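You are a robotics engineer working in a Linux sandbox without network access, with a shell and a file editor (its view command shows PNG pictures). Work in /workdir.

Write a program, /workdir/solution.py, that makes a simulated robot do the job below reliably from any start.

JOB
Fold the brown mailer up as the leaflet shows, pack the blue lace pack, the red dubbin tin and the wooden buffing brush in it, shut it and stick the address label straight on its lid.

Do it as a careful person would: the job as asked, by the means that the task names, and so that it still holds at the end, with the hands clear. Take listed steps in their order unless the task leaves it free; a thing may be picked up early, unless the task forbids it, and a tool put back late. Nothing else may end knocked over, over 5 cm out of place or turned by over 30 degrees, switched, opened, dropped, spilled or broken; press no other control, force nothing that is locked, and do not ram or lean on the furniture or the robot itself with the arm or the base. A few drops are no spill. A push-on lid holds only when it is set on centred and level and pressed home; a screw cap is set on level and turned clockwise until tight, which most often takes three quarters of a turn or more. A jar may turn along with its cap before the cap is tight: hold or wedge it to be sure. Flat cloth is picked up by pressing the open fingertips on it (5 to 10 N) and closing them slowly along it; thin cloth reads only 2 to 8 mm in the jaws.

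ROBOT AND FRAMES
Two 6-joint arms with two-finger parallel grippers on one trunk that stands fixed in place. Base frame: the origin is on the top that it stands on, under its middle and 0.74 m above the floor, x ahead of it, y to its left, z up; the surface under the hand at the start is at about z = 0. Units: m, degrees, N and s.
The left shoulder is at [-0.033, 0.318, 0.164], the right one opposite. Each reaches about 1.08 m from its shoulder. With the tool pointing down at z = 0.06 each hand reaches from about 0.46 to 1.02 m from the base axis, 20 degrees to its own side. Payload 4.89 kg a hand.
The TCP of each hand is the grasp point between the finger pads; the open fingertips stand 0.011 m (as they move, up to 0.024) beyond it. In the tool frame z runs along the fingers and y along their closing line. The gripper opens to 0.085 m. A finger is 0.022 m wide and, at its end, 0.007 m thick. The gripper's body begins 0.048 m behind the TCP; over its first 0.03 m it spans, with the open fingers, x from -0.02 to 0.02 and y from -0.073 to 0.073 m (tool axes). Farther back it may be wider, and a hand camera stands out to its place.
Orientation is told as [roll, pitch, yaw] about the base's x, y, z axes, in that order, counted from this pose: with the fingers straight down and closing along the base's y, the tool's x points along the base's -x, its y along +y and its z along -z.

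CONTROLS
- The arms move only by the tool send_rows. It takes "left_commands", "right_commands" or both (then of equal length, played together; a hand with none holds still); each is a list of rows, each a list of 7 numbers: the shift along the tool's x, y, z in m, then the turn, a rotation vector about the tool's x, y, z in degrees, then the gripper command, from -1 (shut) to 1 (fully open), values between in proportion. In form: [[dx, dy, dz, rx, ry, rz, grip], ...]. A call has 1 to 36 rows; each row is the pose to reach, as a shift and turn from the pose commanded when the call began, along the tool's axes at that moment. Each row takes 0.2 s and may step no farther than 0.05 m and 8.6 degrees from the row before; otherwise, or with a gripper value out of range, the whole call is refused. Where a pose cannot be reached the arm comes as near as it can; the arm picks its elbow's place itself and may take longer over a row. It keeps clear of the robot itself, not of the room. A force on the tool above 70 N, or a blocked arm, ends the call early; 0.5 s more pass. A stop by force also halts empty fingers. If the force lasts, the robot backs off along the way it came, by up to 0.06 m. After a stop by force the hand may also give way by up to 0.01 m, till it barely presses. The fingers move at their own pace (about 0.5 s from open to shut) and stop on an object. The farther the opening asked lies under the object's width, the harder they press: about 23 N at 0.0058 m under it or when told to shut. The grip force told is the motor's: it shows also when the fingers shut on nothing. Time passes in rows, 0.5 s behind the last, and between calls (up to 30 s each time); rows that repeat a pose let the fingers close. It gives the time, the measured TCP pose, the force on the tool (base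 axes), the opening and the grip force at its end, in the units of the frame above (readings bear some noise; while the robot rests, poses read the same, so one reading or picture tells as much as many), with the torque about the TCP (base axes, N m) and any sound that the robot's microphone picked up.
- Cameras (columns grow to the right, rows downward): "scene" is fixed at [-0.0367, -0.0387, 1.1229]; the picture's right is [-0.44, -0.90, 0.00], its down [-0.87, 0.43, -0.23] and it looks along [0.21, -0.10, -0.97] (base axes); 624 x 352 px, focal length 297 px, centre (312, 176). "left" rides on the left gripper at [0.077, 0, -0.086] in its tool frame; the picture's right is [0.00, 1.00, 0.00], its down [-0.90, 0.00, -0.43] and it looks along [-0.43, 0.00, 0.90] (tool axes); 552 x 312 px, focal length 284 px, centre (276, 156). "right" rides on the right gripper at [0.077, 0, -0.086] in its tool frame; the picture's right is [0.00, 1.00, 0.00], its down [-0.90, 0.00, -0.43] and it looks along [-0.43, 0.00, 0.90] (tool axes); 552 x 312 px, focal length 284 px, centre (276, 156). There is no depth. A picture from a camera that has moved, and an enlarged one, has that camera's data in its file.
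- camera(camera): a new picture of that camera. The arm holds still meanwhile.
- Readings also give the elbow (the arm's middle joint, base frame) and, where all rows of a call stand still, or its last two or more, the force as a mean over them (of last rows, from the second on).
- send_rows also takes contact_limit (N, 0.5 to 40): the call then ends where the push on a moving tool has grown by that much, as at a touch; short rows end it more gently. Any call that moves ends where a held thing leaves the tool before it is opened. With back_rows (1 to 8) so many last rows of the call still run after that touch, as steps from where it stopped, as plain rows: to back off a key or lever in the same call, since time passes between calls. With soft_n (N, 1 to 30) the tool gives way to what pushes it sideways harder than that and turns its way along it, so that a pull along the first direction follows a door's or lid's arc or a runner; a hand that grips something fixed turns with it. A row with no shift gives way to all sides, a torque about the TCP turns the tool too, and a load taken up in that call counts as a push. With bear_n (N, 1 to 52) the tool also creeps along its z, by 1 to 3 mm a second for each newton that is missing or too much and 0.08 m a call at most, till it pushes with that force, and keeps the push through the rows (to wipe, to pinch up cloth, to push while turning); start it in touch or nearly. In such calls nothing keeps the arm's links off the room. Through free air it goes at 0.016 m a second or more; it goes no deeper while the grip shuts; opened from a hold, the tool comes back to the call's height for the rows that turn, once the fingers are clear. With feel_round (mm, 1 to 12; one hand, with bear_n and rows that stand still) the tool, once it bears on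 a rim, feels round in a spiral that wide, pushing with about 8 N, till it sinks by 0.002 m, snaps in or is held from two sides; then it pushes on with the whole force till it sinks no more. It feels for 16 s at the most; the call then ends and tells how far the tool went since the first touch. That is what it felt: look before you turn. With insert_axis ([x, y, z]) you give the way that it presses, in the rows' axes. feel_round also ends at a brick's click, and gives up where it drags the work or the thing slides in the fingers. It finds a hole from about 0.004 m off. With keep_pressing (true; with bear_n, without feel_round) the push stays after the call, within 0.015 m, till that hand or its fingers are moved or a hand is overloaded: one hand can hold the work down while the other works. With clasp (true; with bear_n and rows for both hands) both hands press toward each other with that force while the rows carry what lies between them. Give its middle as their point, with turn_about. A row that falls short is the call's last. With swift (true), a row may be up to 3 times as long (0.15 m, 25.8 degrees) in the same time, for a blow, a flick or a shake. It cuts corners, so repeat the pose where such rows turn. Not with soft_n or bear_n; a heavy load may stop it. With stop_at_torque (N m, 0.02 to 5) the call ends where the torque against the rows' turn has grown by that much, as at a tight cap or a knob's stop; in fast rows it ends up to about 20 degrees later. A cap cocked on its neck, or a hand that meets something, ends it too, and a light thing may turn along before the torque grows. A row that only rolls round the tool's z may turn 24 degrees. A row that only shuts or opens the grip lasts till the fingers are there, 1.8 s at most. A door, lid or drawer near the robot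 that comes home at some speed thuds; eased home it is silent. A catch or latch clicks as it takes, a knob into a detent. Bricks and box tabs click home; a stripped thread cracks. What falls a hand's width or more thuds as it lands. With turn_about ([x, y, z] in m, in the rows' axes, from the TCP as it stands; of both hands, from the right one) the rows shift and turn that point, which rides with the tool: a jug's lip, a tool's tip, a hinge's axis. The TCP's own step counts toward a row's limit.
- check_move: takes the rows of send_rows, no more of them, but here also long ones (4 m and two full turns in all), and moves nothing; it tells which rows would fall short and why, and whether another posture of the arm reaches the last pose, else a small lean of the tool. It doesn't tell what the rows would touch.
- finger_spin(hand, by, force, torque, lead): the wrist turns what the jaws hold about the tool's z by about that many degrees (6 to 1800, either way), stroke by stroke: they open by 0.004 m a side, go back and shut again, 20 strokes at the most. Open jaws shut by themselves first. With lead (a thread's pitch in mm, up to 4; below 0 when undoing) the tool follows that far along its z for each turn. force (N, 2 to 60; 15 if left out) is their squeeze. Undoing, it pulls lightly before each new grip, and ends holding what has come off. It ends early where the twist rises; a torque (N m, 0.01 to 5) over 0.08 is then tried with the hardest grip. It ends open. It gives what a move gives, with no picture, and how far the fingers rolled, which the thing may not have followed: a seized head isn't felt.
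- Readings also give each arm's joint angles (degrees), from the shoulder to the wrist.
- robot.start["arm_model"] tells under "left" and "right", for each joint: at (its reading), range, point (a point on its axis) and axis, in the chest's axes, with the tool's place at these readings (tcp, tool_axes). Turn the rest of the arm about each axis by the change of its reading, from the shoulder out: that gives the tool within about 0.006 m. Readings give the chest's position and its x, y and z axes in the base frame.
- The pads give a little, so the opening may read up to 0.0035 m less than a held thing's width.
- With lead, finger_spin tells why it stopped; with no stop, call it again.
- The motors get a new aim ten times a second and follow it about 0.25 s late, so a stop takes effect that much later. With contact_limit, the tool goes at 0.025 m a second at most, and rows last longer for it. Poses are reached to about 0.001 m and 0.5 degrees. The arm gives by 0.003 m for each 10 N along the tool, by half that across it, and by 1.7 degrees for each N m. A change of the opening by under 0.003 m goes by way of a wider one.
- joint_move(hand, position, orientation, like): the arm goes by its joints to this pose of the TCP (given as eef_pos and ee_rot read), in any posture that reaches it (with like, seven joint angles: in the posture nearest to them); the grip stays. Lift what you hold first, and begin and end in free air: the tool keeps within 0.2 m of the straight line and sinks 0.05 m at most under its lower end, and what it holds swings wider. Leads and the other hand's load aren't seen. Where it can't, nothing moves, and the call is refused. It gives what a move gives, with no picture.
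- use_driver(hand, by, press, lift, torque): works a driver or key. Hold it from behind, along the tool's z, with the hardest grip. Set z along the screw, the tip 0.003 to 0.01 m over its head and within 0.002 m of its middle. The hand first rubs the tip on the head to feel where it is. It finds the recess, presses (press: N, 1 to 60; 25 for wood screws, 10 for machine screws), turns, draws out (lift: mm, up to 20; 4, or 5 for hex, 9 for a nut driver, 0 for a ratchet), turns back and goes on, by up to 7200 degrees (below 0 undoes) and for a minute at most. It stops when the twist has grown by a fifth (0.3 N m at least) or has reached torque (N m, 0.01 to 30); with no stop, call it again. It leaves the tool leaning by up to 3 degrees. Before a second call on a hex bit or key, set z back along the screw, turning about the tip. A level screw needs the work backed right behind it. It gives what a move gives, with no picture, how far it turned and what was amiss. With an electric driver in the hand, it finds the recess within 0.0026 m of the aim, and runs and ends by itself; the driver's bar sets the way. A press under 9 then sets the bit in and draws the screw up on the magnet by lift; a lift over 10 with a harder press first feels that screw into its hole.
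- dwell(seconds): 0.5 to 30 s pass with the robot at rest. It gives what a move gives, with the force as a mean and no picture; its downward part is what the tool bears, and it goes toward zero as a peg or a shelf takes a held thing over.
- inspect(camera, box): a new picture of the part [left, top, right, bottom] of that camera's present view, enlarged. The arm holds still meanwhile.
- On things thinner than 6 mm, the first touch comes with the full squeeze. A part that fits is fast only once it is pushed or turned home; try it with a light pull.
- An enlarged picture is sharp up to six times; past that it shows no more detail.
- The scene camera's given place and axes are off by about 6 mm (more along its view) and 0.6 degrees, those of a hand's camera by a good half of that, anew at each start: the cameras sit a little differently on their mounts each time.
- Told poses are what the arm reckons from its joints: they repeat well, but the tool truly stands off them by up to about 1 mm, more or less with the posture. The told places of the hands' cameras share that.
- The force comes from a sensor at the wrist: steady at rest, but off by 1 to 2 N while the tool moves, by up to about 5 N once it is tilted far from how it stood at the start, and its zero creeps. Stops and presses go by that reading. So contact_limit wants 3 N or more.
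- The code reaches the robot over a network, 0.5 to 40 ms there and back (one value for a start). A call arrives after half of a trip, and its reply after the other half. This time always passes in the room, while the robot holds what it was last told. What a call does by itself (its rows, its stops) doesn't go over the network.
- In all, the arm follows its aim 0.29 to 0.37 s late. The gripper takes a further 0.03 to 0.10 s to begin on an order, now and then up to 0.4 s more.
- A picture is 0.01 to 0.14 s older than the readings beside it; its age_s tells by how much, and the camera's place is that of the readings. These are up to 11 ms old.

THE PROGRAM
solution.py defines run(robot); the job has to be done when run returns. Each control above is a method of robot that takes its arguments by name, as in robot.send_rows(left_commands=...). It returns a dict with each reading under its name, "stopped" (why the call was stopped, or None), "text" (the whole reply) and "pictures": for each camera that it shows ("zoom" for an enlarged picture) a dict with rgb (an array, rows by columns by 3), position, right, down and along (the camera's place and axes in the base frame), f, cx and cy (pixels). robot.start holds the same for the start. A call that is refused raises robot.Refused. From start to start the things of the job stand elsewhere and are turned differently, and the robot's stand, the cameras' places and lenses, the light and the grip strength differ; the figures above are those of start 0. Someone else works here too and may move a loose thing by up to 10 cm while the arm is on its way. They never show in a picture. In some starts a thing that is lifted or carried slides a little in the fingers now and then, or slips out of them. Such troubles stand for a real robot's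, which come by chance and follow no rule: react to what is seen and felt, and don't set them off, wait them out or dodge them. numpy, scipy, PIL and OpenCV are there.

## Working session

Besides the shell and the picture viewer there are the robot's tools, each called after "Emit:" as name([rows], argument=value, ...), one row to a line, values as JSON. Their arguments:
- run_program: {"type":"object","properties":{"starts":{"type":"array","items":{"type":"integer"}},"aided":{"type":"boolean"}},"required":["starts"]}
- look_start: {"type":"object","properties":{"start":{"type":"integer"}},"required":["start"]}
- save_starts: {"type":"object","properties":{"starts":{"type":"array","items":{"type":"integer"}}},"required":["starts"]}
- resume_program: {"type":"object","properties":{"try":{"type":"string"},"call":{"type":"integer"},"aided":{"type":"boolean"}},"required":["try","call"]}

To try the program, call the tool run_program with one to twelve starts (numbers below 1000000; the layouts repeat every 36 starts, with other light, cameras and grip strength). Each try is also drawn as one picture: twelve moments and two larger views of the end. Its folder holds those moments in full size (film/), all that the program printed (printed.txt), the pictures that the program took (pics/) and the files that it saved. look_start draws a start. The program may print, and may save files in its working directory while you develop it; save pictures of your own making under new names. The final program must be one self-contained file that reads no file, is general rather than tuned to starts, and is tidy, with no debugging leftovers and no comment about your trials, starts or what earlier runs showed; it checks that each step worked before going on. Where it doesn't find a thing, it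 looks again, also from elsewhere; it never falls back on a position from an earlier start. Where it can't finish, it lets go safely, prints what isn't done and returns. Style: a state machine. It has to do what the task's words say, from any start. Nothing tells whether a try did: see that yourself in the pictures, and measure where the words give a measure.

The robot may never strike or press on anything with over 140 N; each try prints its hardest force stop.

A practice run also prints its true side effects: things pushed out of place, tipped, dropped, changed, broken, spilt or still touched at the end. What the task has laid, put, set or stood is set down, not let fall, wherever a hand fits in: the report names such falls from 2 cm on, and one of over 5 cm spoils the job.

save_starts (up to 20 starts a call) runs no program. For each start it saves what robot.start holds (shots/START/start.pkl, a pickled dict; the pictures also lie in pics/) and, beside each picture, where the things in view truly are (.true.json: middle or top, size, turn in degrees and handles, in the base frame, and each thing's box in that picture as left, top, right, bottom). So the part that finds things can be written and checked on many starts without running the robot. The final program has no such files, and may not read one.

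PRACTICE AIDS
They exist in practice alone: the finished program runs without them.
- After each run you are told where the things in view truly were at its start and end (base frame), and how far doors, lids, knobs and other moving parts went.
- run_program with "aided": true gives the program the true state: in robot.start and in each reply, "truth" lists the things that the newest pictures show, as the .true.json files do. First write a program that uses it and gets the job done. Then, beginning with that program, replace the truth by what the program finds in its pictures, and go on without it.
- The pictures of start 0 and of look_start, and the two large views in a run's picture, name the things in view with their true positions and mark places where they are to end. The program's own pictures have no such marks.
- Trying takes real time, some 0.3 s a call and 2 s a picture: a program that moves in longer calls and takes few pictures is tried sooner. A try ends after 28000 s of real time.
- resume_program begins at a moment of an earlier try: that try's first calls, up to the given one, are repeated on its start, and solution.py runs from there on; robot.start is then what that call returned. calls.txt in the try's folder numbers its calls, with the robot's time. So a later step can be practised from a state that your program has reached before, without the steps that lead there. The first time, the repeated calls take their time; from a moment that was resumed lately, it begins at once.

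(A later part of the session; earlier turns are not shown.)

Emit:
resume_program(try="046_start1", call=194, aided=true)

```text
start 1: the program ran to its end; ended at 481 s after 52 calls; force stops 0; side effects: none; picture: runs/052_start1/film.png
truly, at the start (base frame, m): brown mailer middle [0.246, 0.246, 0.002], turned 89.0 degrees; blue lace pack middle [0.102, 0.734, 0.018], turned -110.0 degrees; brown mailer inside top [0.242, 0.246, 0.003], turned 89.0 degrees; red dubbin tin middle [0.187, 0.704, 0.018], turned -114.0 degrees; wooden buffing brush middle [0.275, 0.684, 0.019], turned -103.0 degrees; address label middle [0.214, -0.086, 0.075], turned 124.0 degrees; brown mailer left front ear middle [0.34, 0.118, 0.002], turned to -0.0 degrees (shut 90.0, open 0.0); brown mailer left inner wall middle [0.242, 0.021, 0.002], turned to 0.0 degrees (shut 90.0, open 0.0); goods board middle [0.188, 0.709, 0.005], turned -106.0 degrees; brown mailer left wall top middle [0.243, 0.062, 0.002], turned to 0.0 degrees (shut 90.0, open 0.0); brown mailer left outer wall middle [0.244, 0.104, 0.002], turned to -0.0 degrees (shut 90.0, open 0.0); brown mailer front wall middle [0.344, 0.244, 0.002], turned to 0.0 degrees (shut 90.0, open 0.0); label feeder middle [0.184, -0.106, 0.038], turned 124.0 degrees; brown mailer left back ear middle [0.148, 0.121, 0.002], turned to 0.0 degrees (shut 90.0, open 0.0); brown mailer right front ear middle [0.345, 0.371, 0.002], turned to -0.0 degrees (shut 90.0, open 0.0); brown mailer right inner wall middle [0.25, 0.471, 0.002], turned to 0.0 degrees (shut 90.0, open 0.0)
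truly, at the end (base frame, m): brown mailer middle [0.29, 0.144, 0.002], turned -97.0 degrees; blue lace pack middle [0.102, 0.734, 0.018], turned -110.0 degrees; red dubbin tin middle [0.187, 0.704, 0.018], turned -114.0 degrees; wooden buffing brush middle [0.275, 0.684, 0.019], turned -103.0 degrees; address label middle [0.346, -0.028, 0.075], turned 95.0 degrees; brown mailer right wall top middle [0.278, 0.044, 0.079], turned to 80.1 degrees (shut 90.0, open 0.0); label feeder middle [0.31, -0.03, 0.038], turned 95.0 degrees; brown mailer lid middle [0.29, 0.144, 0.078], turned to 89.6 degrees (shut 90.0, open 0.0); brown mailer right lid wing middle [0.28, 0.052, 0.049], turned to 90.0 degrees (shut 90.0, open 0.0); brown mailer right front ear middle [0.242, 0.049, 0.041], turned to 89.5 degrees (shut 90.0, open 0.0); brown mailer right inner wall middle [0.278, 0.048, 0.042], turned to 99.3 degrees (shut 90.0, open 0.0); brown mailer right outer wall middle [0.278, 0.041, 0.04], turned to 89.7 degrees (shut 90.0, open 0.0); brown mailer tuck flap middle [0.233, 0.15, 0.042], turned to 89.7 degrees (shut 90.0, open 0.0); brown mailer front wall middle [0.227, 0.151, 0.04], turned to 83.7 degrees (shut 90.0, open 0.0); brown mailer back wall middle [0.348, 0.137, 0.04], turned to 90.9 degrees (shut 90.0, open 0.0); brown mailer left wall top middle [0.302, 0.243, 0.079], turned to 87.6 degrees (shut 90.0, open 0.0)
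truly, parts that move: brown mailer left front ear turns from 90 (shut) to 0 (open) degrees: -0 at the start, -0 to -0 on the way, -0 at the end; brown mailer left inner wall turns from 90 (shut) to 0 (open) degrees: 0 at the start, 0 to 91.1 on the way, 91.1 at the end; brown mailer left wall top turns from 90 (shut) to 0 (open) degrees: 0 at the start, 0 to 88.5 on the way, 87.6 at the end; brown mailer left outer wall turns from 90 (shut) to 0 (open) degrees: -0 at the start, -0 to 89.7 on the way, 89.7 at the end; brown mailer front wall turns from 90 (shut) to 0 (open) degrees: 0 at the start, 0 to 89.9 on the way, 83.7 at the end; brown mailer left back ear turns from 90 (shut) to 0 (open) degrees: 0 at the start, 0 to 0 on the way, 0 at the end; brown mailer right front ear turns from 90 (shut) to 0 (open) degrees: -0 at the start, -0 to 89.7 on the way, 89.5 at the end; brown mailer right inner wall turns from 90 (shut) to 0 (open) degrees: 0 at the start, 0 to 99.3 on the way, 99.3 at the end
at [305. 130. -89.]
at [306. 130. -89.]
#24 t444 STOP oF[1,0,5] l[0,-14,113] F[-1,-1,4] g60 fw=90 llw=88 lwt=88 l=47 rbe=90 rfe=90 riw=98 rlw=90 row=90 rwt=81 tf=112 dM[0,3,0,0]
#25 t445 r[106,-4,78] F[0,0,27] g73 tf=115
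#26 t447 STOP l[0,-21,94] F[-2,-2,2] g56 l=64 tf=111
#27 t448 oF[-1,-3,2] r[106,-3,78] F[-1,0,26] g73
#28 t449 oF[0,0,26] l[0,-20,93] F[-2,-3,4] g54 tf=113
#29 t451 l[0,-39,69] F[-1,1,3] g82 fw=84 l=90 tf=89
#31 t456 l[0,-39,126] F[-1,0,0] g81
#32 t460 bw=91
#33 t461 STOP oF[1,0,0] r[112,-5,92] F[0,0,1] g74
#34 t461 r[135,-5,125] F[-1,0,0] g71
calls 34
#35 t468 dM[-7,2,0,0]
36 [ -0.  -76.9  14.1] [ 2.  -1.1 -0.8] g30.8 [-0. -0.  0.] 124.0 0 [0.074, 0.076] [0.1, 0.092, 0.0] 89.9 83.7
40 [ -0.1 -31.3   2.1] [ 2.1 -1.4  8.9] g0.8 [-0. -0.  2.] 124.0 0 [0.074, 0.08] [0.1, 0.092, 0.0] 89.8 83.7
43 [  0.6 -40.7  10.4] [  1.7   3.9 -14.5] g3.2 [  0.8 -11.4   8. ] 124.0 1 [0.076, 0.09] [0.1, 0.092, 0.0] 89.8 83.7
46 [  0.4 -56.4  47.1] [  1.5   3.1 -16.8] g4.8 [  0.7 -29.4  33. ] 124.0 21 [0.088, 0.127] [0.1, 0.092, 0.0] 89.8 83.7
50 [  0.3 -57.2 110.6] [ 2.2 -1.1 -0.4] g0.0 [ -25.7 -141.9    0. ] 95.0 0 [0.074, 0.076] [0.1, 0.092, 0.0] 89.6 83.7
```

```bash
cd /workdir && ls src dev && wc -l src/*.py dev/*.py && ls runs | tail -5
```

```text
dev:
aid.py
build.sh
cal.py
col.py
ed.py
exp.py
fake.py
kin.py
layouts.py
lib.py
mk.sh
mont.py
ortho.py
probe.pkl
probe2.pkl
t1.py
t_head.py

src:
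a_geom.py
b_mailer.py
c_strokes.py
d_plan.py
e_rig.py
g_job.py
   206 src/a_geom.py
   101 src/b_mailer.py
   253 src/c_strokes.py
   275 src/d_plan.py
   119 src/e_rig.py
   181 src/g_job.py
    89 dev/aid.py
    25 dev/cal.py
    54 dev/col.py
     4 dev/ed.py
    97 dev/exp.py
    32 dev/fake.py
    80 dev/kin.py
    16 dev/layouts.py
  1224 dev/lib.py
     6 dev/mont.py
    24 dev/ortho.py
    32 dev/t1.py
    16 dev/t_head.py
  2834 total
048_start1
049_start1
050_start1
051_start1
052_start1
```

```bash
cd /workdir && cat src/a_geom.py src/b_mailer.py src/c_strokes.py
```

```text
"""Fold the mailer, pack the three goods, shut it and stick the label on.

Lengths are in mm and angles in degrees, except in the calls to the robot.
The mailer's frame has its origin under the middle of its floor, x to its
right and y toward its lid.
"""
import itertools
import re

import cv2
import numpy as np
from scipy import ndimage, sparse
from scipy.optimize import least_squares
from scipy.sparse.csgraph import dijkstra
from scipy.spatial.transform import Rotation


class Trouble(Exception):
    """A step did not go as it should."""


# --------------------------------------------------------------------------
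# Poses
# --------------------------------------------------------------------------

X, Y, Z = np.eye(3)
DOWN = np.diag([-1.0, 1.0, -1.0])
FLIP_X = np.diag([-1.0, 1.0, 1.0, 1.0])
FLIP_Y = np.diag([1.0, -1.0, 1.0, 1.0])


def sin(degrees):
    return np.sin(np.radians(degrees))


def cos(degrees):
    return np.cos(np.radians(degrees))


def atan2(y, x):
    return np.degrees(np.arctan2(y, x))


def wrap(degrees, period=360.0):
    return (degrees + period / 2) % period - period / 2


def norm(v):
    return np.sqrt(np.einsum("...i,...i", v, v))


def heading(degrees):
    return np.array([cos(degrees), sin(degrees), 0.0])


def rot(axis, degrees):
    """Rotation matrices about one unit axis."""
    cross = np.cross(np.eye(3), axis)
    angle = np.asarray(degrees, float)[..., None, None]
    return np.eye(3) + sin(angle) * cross + (1 - cos(angle)) * (cross @ cross)


def pose(place=(0, 0, 0), axes=np.eye(3)):
    T = np.zeros(np.broadcast_shapes(np.shape(place)[:-1], np.shape(axes)[:-2]) + (4, 4))
    T[..., :3, :3], T[..., :3, 3], T[..., 3, 3] = axes, place, 1
    return T


def lying(x, y, yaw, z=0.0):
    """The pose of something level."""
    return pose(np.stack(np.broadcast_arrays(x, y, z), -1), rot(Z, yaw))


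def spot_of(T):
    """x, y and yaw of something level."""
    return np.array([T[0, 3], T[1, 3], atan2(T[1, 0], T[0, 0])])


def hinge(point, axis, degrees):
    """A turn about an axis through a point."""
    R = rot(axis, degrees)
    return pose(point - R @ np.asarray(point, float), R)


inv = np.linalg.inv


def apply(T, points):
    points = np.asarray(points, float)
    if points.ndim == 1:
        return T[..., :3, :3] @ points + T[..., :3, 3]
    return points @ np.swapaxes(T[..., :3, :3], -1, -2) + T[..., None, :3, 3]


def shifted(T, shift):
    return pose(shift) @ T


def turn_between(A, B):
    return Rotation.from_matrix(A[:3, :3].T @ B[:3, :3]).as_rotvec(degrees=True)


def blend(A, B, share):
    turn = Rotation.from_rotvec(share * turn_between(A, B), degrees=True).as_matrix()
    return pose(A[:3, 3] + share * (B[:3, 3] - A[:3, 3]), A[:3, :3] @ turn)


# --------------------------------------------------------------------------
# The arms
# --------------------------------------------------------------------------

HANDS = ("left", "right")
OTHER = {"left": "right", "right": "left"}
OPEN = 85.0
SHOULDER = np.array([60.0, -420.0, 164.0])  # the left arm mirrors the right one
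UPPER_ARM, FOREARM, WRIST_ASIDE, WRIST, HAND = 425.0, 392.0, 134.0, 100.0, 242.0
JOINT_RANGE = np.array([[-165, 165], [-60, 108], [18, 160], [-60, 200], [18, 162], [-171, 171]], float)

# The arm as a chain of balls, from its foot to its fingertips.
ARM_RADII = np.array([66] * 3 + [60] * 2 + [52] * 5 + [57] * 3 + [42] * 6 + [42] * 5
                     + [42, 42, 41, 40, 40, 39, 34, 20, 13, 24] + [21, 22, 16, 12] * 2, float)
ARM_BERTH = np.array([18] * 13 + [6] * 6 + [0] * 23)
FOOT, TRUNK, FOREARM_BALLS = slice(0, 3), slice(0, 10), slice(13, 18)
MOVING, LINKS, WRIST_ON, GRIPPER = slice(3, None), slice(3, 28), slice(19, None), slice(28, None)


def finger_length(gap):
    """How far the fingertips stand beyond the TCP at this opening."""
    return 24.2 - 57 * (0.996 - np.sqrt(1 - (np.asarray(gap) / 114 - 0.0906) ** 2))


def tool(tip, camera, lean=0.0, toward=0.0, gap=0.0):
    """The TCP pose with the fingertips at tip, the camera on the side of the
    heading `camera`, and the hand leaning toward the heading `toward`."""
    axes = rot(heading(toward + 90), lean) @ rot(Z, camera - 180) @ DOWN
    return pose(np.asarray(tip, float) - finger_length(gap) * axes[:, 2], axes)


def joints(hand, T):
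    """Joint angles for TCP poses; NaN where the arm does not reach."""
    if hand == "left":
        T = FLIP_Y @ T @ FLIP_Y
    wrist = T[..., :3, 3] - HAND * T[..., :3, 2] - SHOULDER
    with np.errstate(invalid="ignore"):
        out = np.sqrt(wrist[..., 0] ** 2 + wrist[..., 1] ** 2 - WRIST_ASIDE ** 2)
        q1 = wrap(atan2(wrist[..., 1], wrist[..., 0]) - atan2(WRIST_ASIDE, out))
        axes = rot(Z, -q1) @ T[..., :3, :3]
        q5 = np.degrees(np.arccos(-axes[..., 1, 2]))
        pitch = atan2(-axes[..., 0, 2], -axes[..., 2, 2])
        r, h = out - WRIST * cos(pitch), wrist[..., 2] + WRIST * sin(pitch)
        q3 = np.degrees(np.arccos((r * r + h * h - UPPER_ARM ** 2 - FOREARM ** 2) / (2 * UPPER_ARM * FOREARM)))
        q2 = atan2(r, h) - atan2(FOREARM * sin(q3), UPPER_ARM + FOREARM * cos(q3))
        roll = np.swapaxes(rot(Y, pitch) @ rot(X, q5 - 90) @ DOWN, -1, -2) @ axes
        q = np.stack([q1, q2, q3, wrap(q2 + q3 - pitch - 100) + 100, q5, atan2(roll[..., 1, 0], roll[..., 0, 0])], -1)
        within = ((q > JOINT_RANGE[:, 0]) & (q < JOINT_RANGE[:, 1])).all(-1) & (out > 70)
    return np.where(within[..., None], q, np.nan)


def arm_shape(hand, q, gap):
    """The TCP poses and the middles of the arm's balls at these joint angles."""
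    swing = rot(Z, q[..., 0])
    aside = swing @ Y
    upper, fore = swing @ rot(Y, q[..., 1]) @ Z, swing @ rot(Y, q[..., 1] + q[..., 2]) @ Z
    pitched = swing @ rot(Y, q[..., 1] + q[..., 2] - q[..., 3])
    ahead = pitched @ X
    axes = pitched @ rot(X, q[..., 4] - 90) @ DOWN @ rot(Z, q[..., 5])
    elbow = SHOULDER + UPPER_ARM * upper + 7 * aside
    wrist = elbow + FOREARM * fore + 127 * aside
    tcp = wrist + WRIST * ahead + HAND * axes[..., 2]
    balls = [SHOULDER + z * Z + 0 * aside for z in (-120, -50, 15)]
    balls += [SHOULDER + d * aside for d in (80, 155)]
    balls += [SHOULDER + 138 * aside + d * upper for d in (75, 145, 215, 285, 355)]
    balls += [elbow + d * aside for d in (140, 80, 15)]
    balls += [elbow + d * fore for d in (60, 115, 170, 225, 280, 335)]
    balls += [wrist - d * aside for d in (147, 100, 50)] + [wrist + d * ahead for d in (-8, 45)]
    half, tip = np.asarray(gap)[..., None] / 2, finger_length(gap)[..., None]
    local = [(0, 0, z) for z in (-262, -235, -205, -175, -140, -105, -72)]
    local += [(81, 0, -94), (55, 0, -110), (-42, 0, -93)]
    for s in (1, -1):
        local += [(0, s * (43 + 0.24 * half), -66), (0, s * (30 + 0.56 * half), -35),
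                  (0, s * (half + 8), tip - 32), (0, s * (half + 3), tip - 11)]
    balls += [tcp + x * axes[..., 0] + y * axes[..., 1] + z * axes[..., 2] for x, y, z in local]
    T, balls = pose(tcp, axes), np.stack(balls, -2).astype(np.float32)
    if hand == "left":
        T, balls = FLIP_Y @ T @ FLIP_Y, balls * np.float32([1, -1, 1])
    return T, balls


def ball_gap(a, a_radii, b, b_radii):
    """The least distance between two sets of balls."""
    square = (a * a).sum(-1)[..., :, None] + (b * b).sum(-1)[..., None, :] - 2 * a @ np.swapaxes(b, -1, -2)
    return (np.sqrt(np.abs(square)) - np.float32(a_radii[:, None] + b_radii)).min((-1, -2))


def arms_gap(a, b):
    """How far two arms are from where the robot would stop them."""
    return ball_gap(a, ARM_RADII + ARM_BERTH, b, ARM_RADII + ARM_BERTH)


def own_gap(balls):
    """How far an arm is from where the robot would stop it short of itself."""
    return np.minimum(*(ball_gap(balls[..., a, :], ARM_RADII[a], balls[..., b, :], ARM_RADII[b]) - keep
                        for a, b, keep in ((TRUNK, WRIST_ON, 26), (FOREARM_BALLS, GRIPPER, 10))))


PARKED = {"left": tool((416, 407, 360), 180), "right": tool((416, -407, 360), 180)}


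# --------------------------------------------------------------------------
# The mailer
# --------------------------------------------------------------------------

CARD = 3.0
SIDES = {"right": 1, "left": -1}
SIDE_PANELS = ("front ear", "back ear", "outer wall", "wall top", "inner wall")


def both_halves(points):
    return points + [(-x, y) for x, y in points[::-1]]


def make_panels():
    """name: (parent, nearest point of its crease, outline) on the flat blank."""
    panels = {
        "floor": (None, None, both_halves([(103.3, -58.9), (103.3, 58.9)])),
        "front wall": ("floor", (0, -58.9), both_halves([(100, -135.5), (100, -58.9)])),
        "back wall": ("floor", (0, 58.9), both_halves([(100, 58.9), (100, 136.1)])),
        "lid": ("back wall", (0, 136.1), both_halves([(93, 136.1), (93, 250.5)])),
        "tuck flap": ("lid", (0, 250.5), both_halves([(88, 250.5), (88, 298), (85, 309.5), (76.5, 318), (65, 321)])),
    }
    ear = [(100, 61), (151, 61), (154, 65), (154, 117), (130, 131), (100, 133)]
    right = {
        "front ear": ("front wall", 100, [(x, -y) for x, y in ear[::-1]]),
        "back ear": ("back wall", 100, ear),
        "outer wall": ("floor", 103.3, [(103.3, -60), (180.3, -60), (180.3, 60), (103.3, 60)]),
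        "wall top": ("outer wall", 180.3, [(180.3, -56.5), (187, -56.5), (187, 56.5), (180.3, 56.5)]),
        "inner wall": ("wall top", 187, [(187, -56.2), (260, -53), (260, 53), (187, 56.2)]),
        "lid wing": ("lid", 92.3, [(92.3, 138), (104, 139), (118, 144), (130, 152), (145, 167), (160, 187),
                                   (160.5, 220), (92.3, 243)]),
    }
    for side, s in SIDES.items():
        for name, (parent, crease, outline) in right.items():
            parent = parent if parent not in right else f"{side} {parent}"
            panels[f"{side} {name}"] = (parent, (s * crease, 0), [(s * x, y) for x, y in outline[::s]])
    return {name: (parent, crease, np.array([(x, y, CARD / 2) for x, y in outline]))
            for name, (parent, crease, outline) in panels.items()}


PANELS = make_panels()


def panel_poses(folds):
    """Where the folds (name: degrees) take each panel of the flat blank."""
    poses = {}
    for name, (parent, crease, _) in PANELS.items():
        poses[name] = poses.get(parent, np.eye(4))
        if folds.get(name):
            axis = np.sign([crease[1], -crease[0], 0])
            poses[name] = poses[name] @ hinge((*crease, CARD / 2), axis, folds[name])
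    return poses


def along_outline(corners, spacing):
    """Points round a polygon, its corners among them."""
    ends = np.roll(corners, -1, 0)
    return np.vstack([np.linspace(a, b, int(norm(b - a) // spacing) + 1, endpoint=False)
                      for a, b in zip(corners, ends)])


def mailer_rim(folds):
    points = np.vstack([apply(T, along_outline(PANELS[name][2], 30)) for name, T in panel_poses(folds).items()])
    return points[np.unique(np.round(points / 12), axis=0, return_index=True)[1]]


class Box:
    """A block between two corners of its own frame."""

    def __init__(self, frame, low, high):
        low, high = np.array(low, float), np.array(high, float)
        self.frame, self.half = frame @ pose((low + high) / 2), np.float32((high - low) / 2)
        self.inward = np.float32(inv(self.frame))

    def distance(self, points):
        local = points.reshape(-1, 3) @ self.inward[:3, :3].T + self.inward[:3, 3]
        return norm(np.maximum(np.abs(local) - self.half, 0)).reshape(points.shape[:-1])

    def corners(self):
        return apply(self.frame, np.array(list(itertools.product((-1, 1), repeat=3))) * self.half)


def mailer_boxes(frame, shapes):
    """Blocks for the panels under each of these folds, with the sway of an open lid."""
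    boxes = {}
    for folds in shapes:
        for sway in (-5, 3, 11) if "back wall" in folds and "lid" not in folds else (0,):
            for name, T in panel_poses({**folds, "back wall": folds.get("back wall", 0) + sway}).items():
                outline = PANELS[name][2]
                boxes[name, T.tobytes()] = Box(frame @ T, outline.min(0) - 1.5 * Z, outline.max(0) + 1.5 * Z)
    return list(boxes.values())


def box_gap(boxes, balls, radii):
    """The least distance between blocks and a set of balls."""
    gap = np.full(balls.shape[:-2], np.inf)
    for box in boxes:
        gap = np.minimum(gap, (box.distance(balls) - radii).min(-1))
    return gap


# --------------------------------------------------------------------------
# What the hands do, in the mailer's frame
# --------------------------------------------------------------------------

class Stroke:
    """One hand's way through a step: named legs, each a list of (pose, finger gap).
    It begins and ends in free air. `bears` lists where it needs the table under it."""

    def __init__(self, cost=0.0, bears=(), **legs):
        self.cost, self.bears, self.legs = cost, np.reshape(bears, (-1, 3)), legs

    def keys(self, names=None):
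        return [key for name, leg in self.legs.items() if names is None or name in names for key in leg]

    def changed(self, before, after=np.eye(4), cost=0.0):
        legs = {name: [(before @ T @ after, gap) for T, gap in leg] for name, leg in self.legs.items()}
        return Stroke(self.cost + cost, apply(before, self.bears), **legs)

    def on_side(self, s):
        """This stroke, laid out for the right side, on side s."""
        return self if s > 0 else self.changed(FLIP_X, FLIP_Y)

    def either_way(self, cost=0.0):
        """This stroke, and the same with the camera on the other side."""
        return [self, self.changed(np.eye(4), lying(0, 0, 180), cost)]


class Step:
    """The ways to do a step: strokes for the working hand and, for each job of the
    other hand, its strokes and the legs of the work that it lasts through.
    `shapes` are the folds that the mailer goes through, by (leg, key) of the work."""

    def __init__(self, work, shapes, **helps):
        self.work, self.shapes, self.helps = work, shapes, helps


def key(tip, camera, lean=0.0, toward=0.0, gap=0.0):
    return tool(tip, camera, lean, toward, gap), gap


def presses(x, y, camera, z=CARD, gap=OPEN, above=100.0, cost=0.0):
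    """Fingertips pressed on the card."""
    over, near, on = (key((x, y, h), camera, gap=gap) for h in (above, z + 8, z))
    return Stroke(cost, (x, y, 0), come=[over, near], on=[on], leave=[near, over]).either_way()


def front_pinches(xs, roll=0, bears=(), heel=185):
    """The front wall taken from above, to tip the mailer's right side up by `roll`
    about a line that lies `heel` from its middle."""
    strokes = []
    for x in xs:
        over, astride, down = (key((x, y, z), 0, gap=60) for y, z in ((-68, 100), (-68, 60), (-58.9, 44)))
        legs = dict(come=[over, astride, down], shut=[(down[0], 0.0)])
        if roll:
            legs["tip"] = [(hinge((-heel * np.sign(roll), 0, 0), Y, -roll) @ down[0], 0.0)]
        strokes += Stroke(0, bears, **legs, leave=[down, astride, over]).either_way()
    return strokes


def under_panel(crease, outward, angle, radius, below):
    """A point on the outer side of a panel that is folded up by angle."""
    along, up = cos(angle) * outward + sin(angle) * Z, cos(angle) * Z - sin(angle) * outward
    return np.asarray(crease, float) + radius * along - below * up


def front_wall_step(folds):
    """One fingertip lifts the edge a little by friction and hands it over to the flank of the
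    other. Both then fold the wall well past upright, so that it springs back to nearly upright."""
    def flanks(first, second):
        """The hand with its two fingers' leading corners at these (y, z)."""
        (y, z), (dy, dz) = np.add(first, second) / 2, np.subtract(first, second)
        turn = rot(Z, atan2(dy, 56)) @ rot(Y, -atan2(dz, 56))
        return pose((55, y, z), turn) @ tool((0, -11, 0), 270, gap=50), 50.0

    def level(y, z):
        return flanks((y, z), (y, z))

    def behind(angle, radius=58):
        return level(*under_panel((0, -58.9, 1.5), -Y, angle, radius, 1.5)[1:])

    edge = -135.5
    stroke = Stroke(
        come=[flanks((edge - 8, z), (edge - 15, z + 1)) for z in (45, 6)],
        on=[flanks((edge - 8, 0), (edge - 15, 1))],
        lift=[flanks((edge + a, za), (edge + b, zb)) for a, za, b, zb in
              ((-5, 0, -12, 1), (5, 0, -2, 1), (5, 0, -2, 1), (5, 4, -2, 1), (5, 9, -2, 1), (5, 9, 5, 1),
               (-1, 9, 7, 1), (0, 9, 8, 9))],
        fold=[level(-58.9 - 70 * cos(a) - 1.5 * sin(a), 75 * sin(a) - 7) for a in (15, 25, 35, 45, 55, 65)]
        + [behind(a) for a in (75, 90, 105, 120, 132, 143)] + [behind(154, 56)],
        leave=[behind(a) for a in (120, 95, 70, 55)] + [behind(58, 115)])
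    work = [s.on_side(side) for side in (1, -1) for s in stroke.either_way()]
    hold = [s for x in (-45, 45) for s in presses(x, 36, 90, above=45)]
    shapes = {("fold", 1): {**folds, "front wall": 20}, ("leave", -1): {**folds, "front wall": 77}}
    return Step(work, shapes, hold=(hold, None))


def back_wall_step(folds, s):
    """One hand tips the blank, the other gets under the edge of the tuck flap and
    swings the back wall and the lid well past upright."""
    def flank(corner, toward, lean):
        """The shut fingers, with the tip of their leading flank at corner."""
        return key(corner + 11 * (cos(lean) * heading(toward) - sin(lean) * Z), toward + 180, lean, toward)

    work = []
    for toward, x, y in ((90, 50, 305), (45, 70, 302), (0, 72, 285)):
        def at(angle, radius=y - 58.9):
            late = min(angle / 60, 1)
            corner = under_panel((x + late * (40 - x), 58.9, 1.5), Y, angle, radius, 1.5)
            return flank(corner, toward + late * (max(toward, 60) - toward), max(40 - angle / 3, 15))

        under = np.array([x, y, 17.0])
        work += Stroke(
            come=[flank(under + d * heading(toward) + h * Z, toward, 40) for d, h in ((32, 30), (30, 0), (0, 0))],
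            rest=[at(5)],
            lift=[at(a, min(y - 58.9, 246 - a / 6)) for a in (15, 30, 45, 60, 75, 88)],
            ease=[at(a, 232) for a in (70, 55, 42)],
            fold=[at(a, r) for a, r in ((60, 232), (78, 232), (95, 232), (112, 225), (124, 195), (132, 140),
                                        (136, 66), (147, 64), (160, 62))],
            leave=[at(a, r) for a, r in ((134, 68), (128, 140), (120, 200), (108, 235), (90, 245), (74, 250), (72, 295))],
        ).either_way()
    floor = [presses(x, 0, 270)[0] for x in (-40, 40)]
    flap = [presses(222 * side, 0, 90 - 90 * side, above=45)[0] for side in (1, -1)]
    shapes = {moment: {**folds, "back wall": a} for moment, a in
              ((("lift", 0), 15), (("lift", 2), 45), (("lift", 5), 85), (("fold", 3), 110), (("fold", -1), 140),
               (("leave", -1), 81))}
    return Step([w.on_side(s) for w in work], shapes, tip=(front_pinches((-45, 45), 11 * s, [(-150 * s, 205, 0), (-200 * s, 0, 0)]), ("come", "rest")),
                floor=(floor, ("rest", "lift", "ease")), flap=(flap, None))


def side_step(folds, side):
    """One hand holds the front wall upright. The other sweeps both ears round with a leaning
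    finger, stands the back wall up by its wing, gets under the side flap, raises it, rolls the
    inner wall over with one finger and squeezes it home against the outer wall."""
    def leaning(x, y, z, toward=0):
        return key((x, y, z), toward - 90, 48, toward)

    def ear(end):
        def at(angle, radius, toward):
            half_finger = 11 * abs(cos(angle + toward)) + 5 * abs(sin(angle + toward))
            x, y, _ = (100, 59, 0) + radius * heading(-angle) + (1.5 + half_finger) * heading(90 - angle)
            return leaning(x, end * y, 18, end * toward)

        return [leaning(195, end * 115, 40, end * 15), leaning(146, end * 112, 18, end * 15),
                at(0, 46, 15), at(20, 43, 12), at(45, 36, 5), at(70, 34, 0), at(95, 34, -5), at(120, 34, -15),
                at(145, 36, -25), at(165, 38, -30), at(180, 38, -30), at(180, 38, -30), at(180, 38, -30),
                at(140, 36, -22), at(100, 34, -8), at(60, 36, 0), leaning(185, 0, 40)]

    def raising(angle, radius, lean):
        return key(under_panel((103.3, -10, 1.5), X, angle, radius, 8), 270, lean, 0)

    def rolling(angle, outer):
        x, z = 96.6 - 48 * sin(angle) + 1.5 * cos(angle), 78.5 + 48 * cos(angle) + 1.5 * sin(angle)
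        return key(((x + outer) / 2, -6, z), 270, gap=outer - x)

    stroke = Stroke(
        come=[leaning(205, -115, 60, -15)],
        ears=ear(-1) + ear(1),
        stand=[leaning(*place) for place in ((205, 135, 120), (143, 135, 136), (143, 60, 140), (200, 55, 135))],
        beside=[leaning(295, -10, 70), leaning(288, -10, 10)],
        under=[leaning(243, -10, 10), raising(14, 140, 45)],
        lift=[raising(a, 143 - a / 5, 55 - a / 2) for a in (28, 42, 56, 70, 84, 96)],
        roll=[rolling(25, 105), rolling(50, 112), rolling(75, 112), rolling(95, 109)]
        + [rolling(a, 106) for a in (115, 135, 150, 162)] + [key((100, -6, 35), 270, gap=12.5)],
        sink=[key((100, -6, 14), 270, gap=12.5)],
        leave=[key((100, -6, z), 270, gap=35) for z in (14, 110)],
        bears=(90, 0, 0))
    s = SIDES[side]
    shapes = {("lift", k): {**folds, f"{side} outer wall": a} for k, a in ((0, 20), (2, 56), (5, 90))}
    if f"{OTHER[side]} outer wall" in folds:
        stroke.legs["stand"] = []
        hold = front_pinches((-40 * s, -65 * s), 9 * s, [(-95 * s, 0, 0)], heel=105)
    else:
        hold = front_pinches((-40 * s, -65 * s), 7 * s, [(-200 * s, 0, 0)])
    return Step([stroke.on_side(s)], shapes, tip=(hold, None))


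def wing_step(folds, side):
    """One finger sweeps a wing round, and the other backs the lid for the last of the way."""
    def fingers(x, front, back):
        return key((x, (front + back) / 2, 143), 180, 65, 0, back - front)

    def at(angle, back):
        x, y, _ = (92.3, 59, 0) + 45 * heading(-angle) + 1.5 * heading(90 - angle)
        return fingers(x + 4.6, y - 7 * (angle < 90), back)

    stroke = Stroke(
        come=[fingers(195, 95, 125)],
        fold=[fingers(142, 90, 120), at(0, 95), at(30, 85), at(60, 80), at(90, 78), at(115, 74), at(135, 68),
              at(158, 60.5)],
        leave=[at(120, 78), at(85, 80), fingers(135, 15, 80)])
    s = SIDES[side]
    shapes = {("leave", -1): {**folds, f"{side} lid wing": 90}}
    return Step([stroke.on_side(s)], shapes, hold=(front_pinches((-30 * s, -55 * s)), None))


def shut_step(folds):
    """The hand creases the tuck flap in a pinch. Astride the lid's corner, one finger then
    guides the flap in behind the front wall while the other brings the lid down."""
    def stroke(x):
        def point(lid, tuck, beyond, off):
            """The point that far beyond the flap's crease, and off the card's outer side."""
            poses = panel_poses({"back wall": 90, "lid": lid, "tuck flap": tuck})
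            return apply(poses["tuck flap" if beyond > 0 else "lid"], (x, 250.5 + beyond, -off))

        def pinch(lid, tuck, beyond=32.0, gap=0.0):
            return key(point(lid, tuck, beyond, -1.5), 180, lid + tuck, 270, gap)

        def front_at(tip, lean, gap):
            return key(tip + rot(X, lean) @ Y * gap / 2, 180, lean, 270, gap)

        def astride(lid, tuck, beyond=47.0):
            front = point(lid, tuck, beyond, 0)
            span = point(lid, tuck, -55, 0) - front
            return front_at(front, atan2(span[2], span[1]), norm(span))

        def closing(lid, lean, off=0.0):
            return front_at(point(lid, 0, -55, off) - rot(X, lean) @ Y * 80, lean, 80)

        return Stroke(
            abs(x),
            come=[pinch(-2, 0, 100, 60)],
            take=[(pinch(-3, 0)[0], 60.0)],
            crease=[pinch(-3, a) for a in (0, 16, 32, 48, 64)],
            ease=[pinch(-3, a) for a in (48, 33)],
            over=[pinch(-3, 33, 85, 30), front_at(point(0, 33, 80, 30), 0, 60), front_at(point(0, 33, 57, 20), -10, 75)],
            guide=[front_at(point(lid, tuck, beyond, off), lean, 75) for lid, tuck, beyond, off, lean in
                   ((2, 36, 56, 5, -10), (8, 58, 54, 2, -10), (14, 78, 53, 0, -10), (26, 90, 51, 0, -5))]
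            + [astride(*angles) for angles in 
               ((39, 97), (45, 110), (49, 118), (58, 118), (69, 117, 39))],
            close=[closing(80, 16), closing(90, 12, -3)],
            leave=[closing(90, 12, 55)])

    shapes = {("leave", -1): {**folds, "lid": 90, "tuck flap": 90}}
    return [Step([way.on_side(s) for x in (0, -40) for way in stroke(x).either_way()], shapes,
                 hold=([rim_press().on_side(s)], None)) for s in (1, -1)]


def rim_press():
    """Fingertips pressed on the top of a side wall, clear of the lid's way."""
    over, near, on = (key((x, -5, z), 0, 24, 0, gap=70) for x, z in ((135, 125), (106.5, 88), (106.5, 77.5)))
    return Stroke(0, (90, 0, 0), come=[over, near], on=[on], leave=[near, over])


def label_grip(aside, lean, camera):
    """A pinch on the label's free end, in the label's frame."""
    tip, toward = np.array([aside / 2, -32.0, 0.0]), 270 + aside
    shut = tool(tip, toward + camera, lean, toward)
    out = heading(toward)
    return Stroke(8 * abs(aside) + 8 * (80 - lean),
                  come=[(shifted(shut, 45 * out + 15 * Z), 30.0), (shifted(shut, 25 * out), 30.0), (shut, 30.0)],
                  lift=[(shifted(shut, shift), 0.0) for shift in ((0, 0, 0), (0, -10, 15), (0, -25, 50), (0, -25, 110))])
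```

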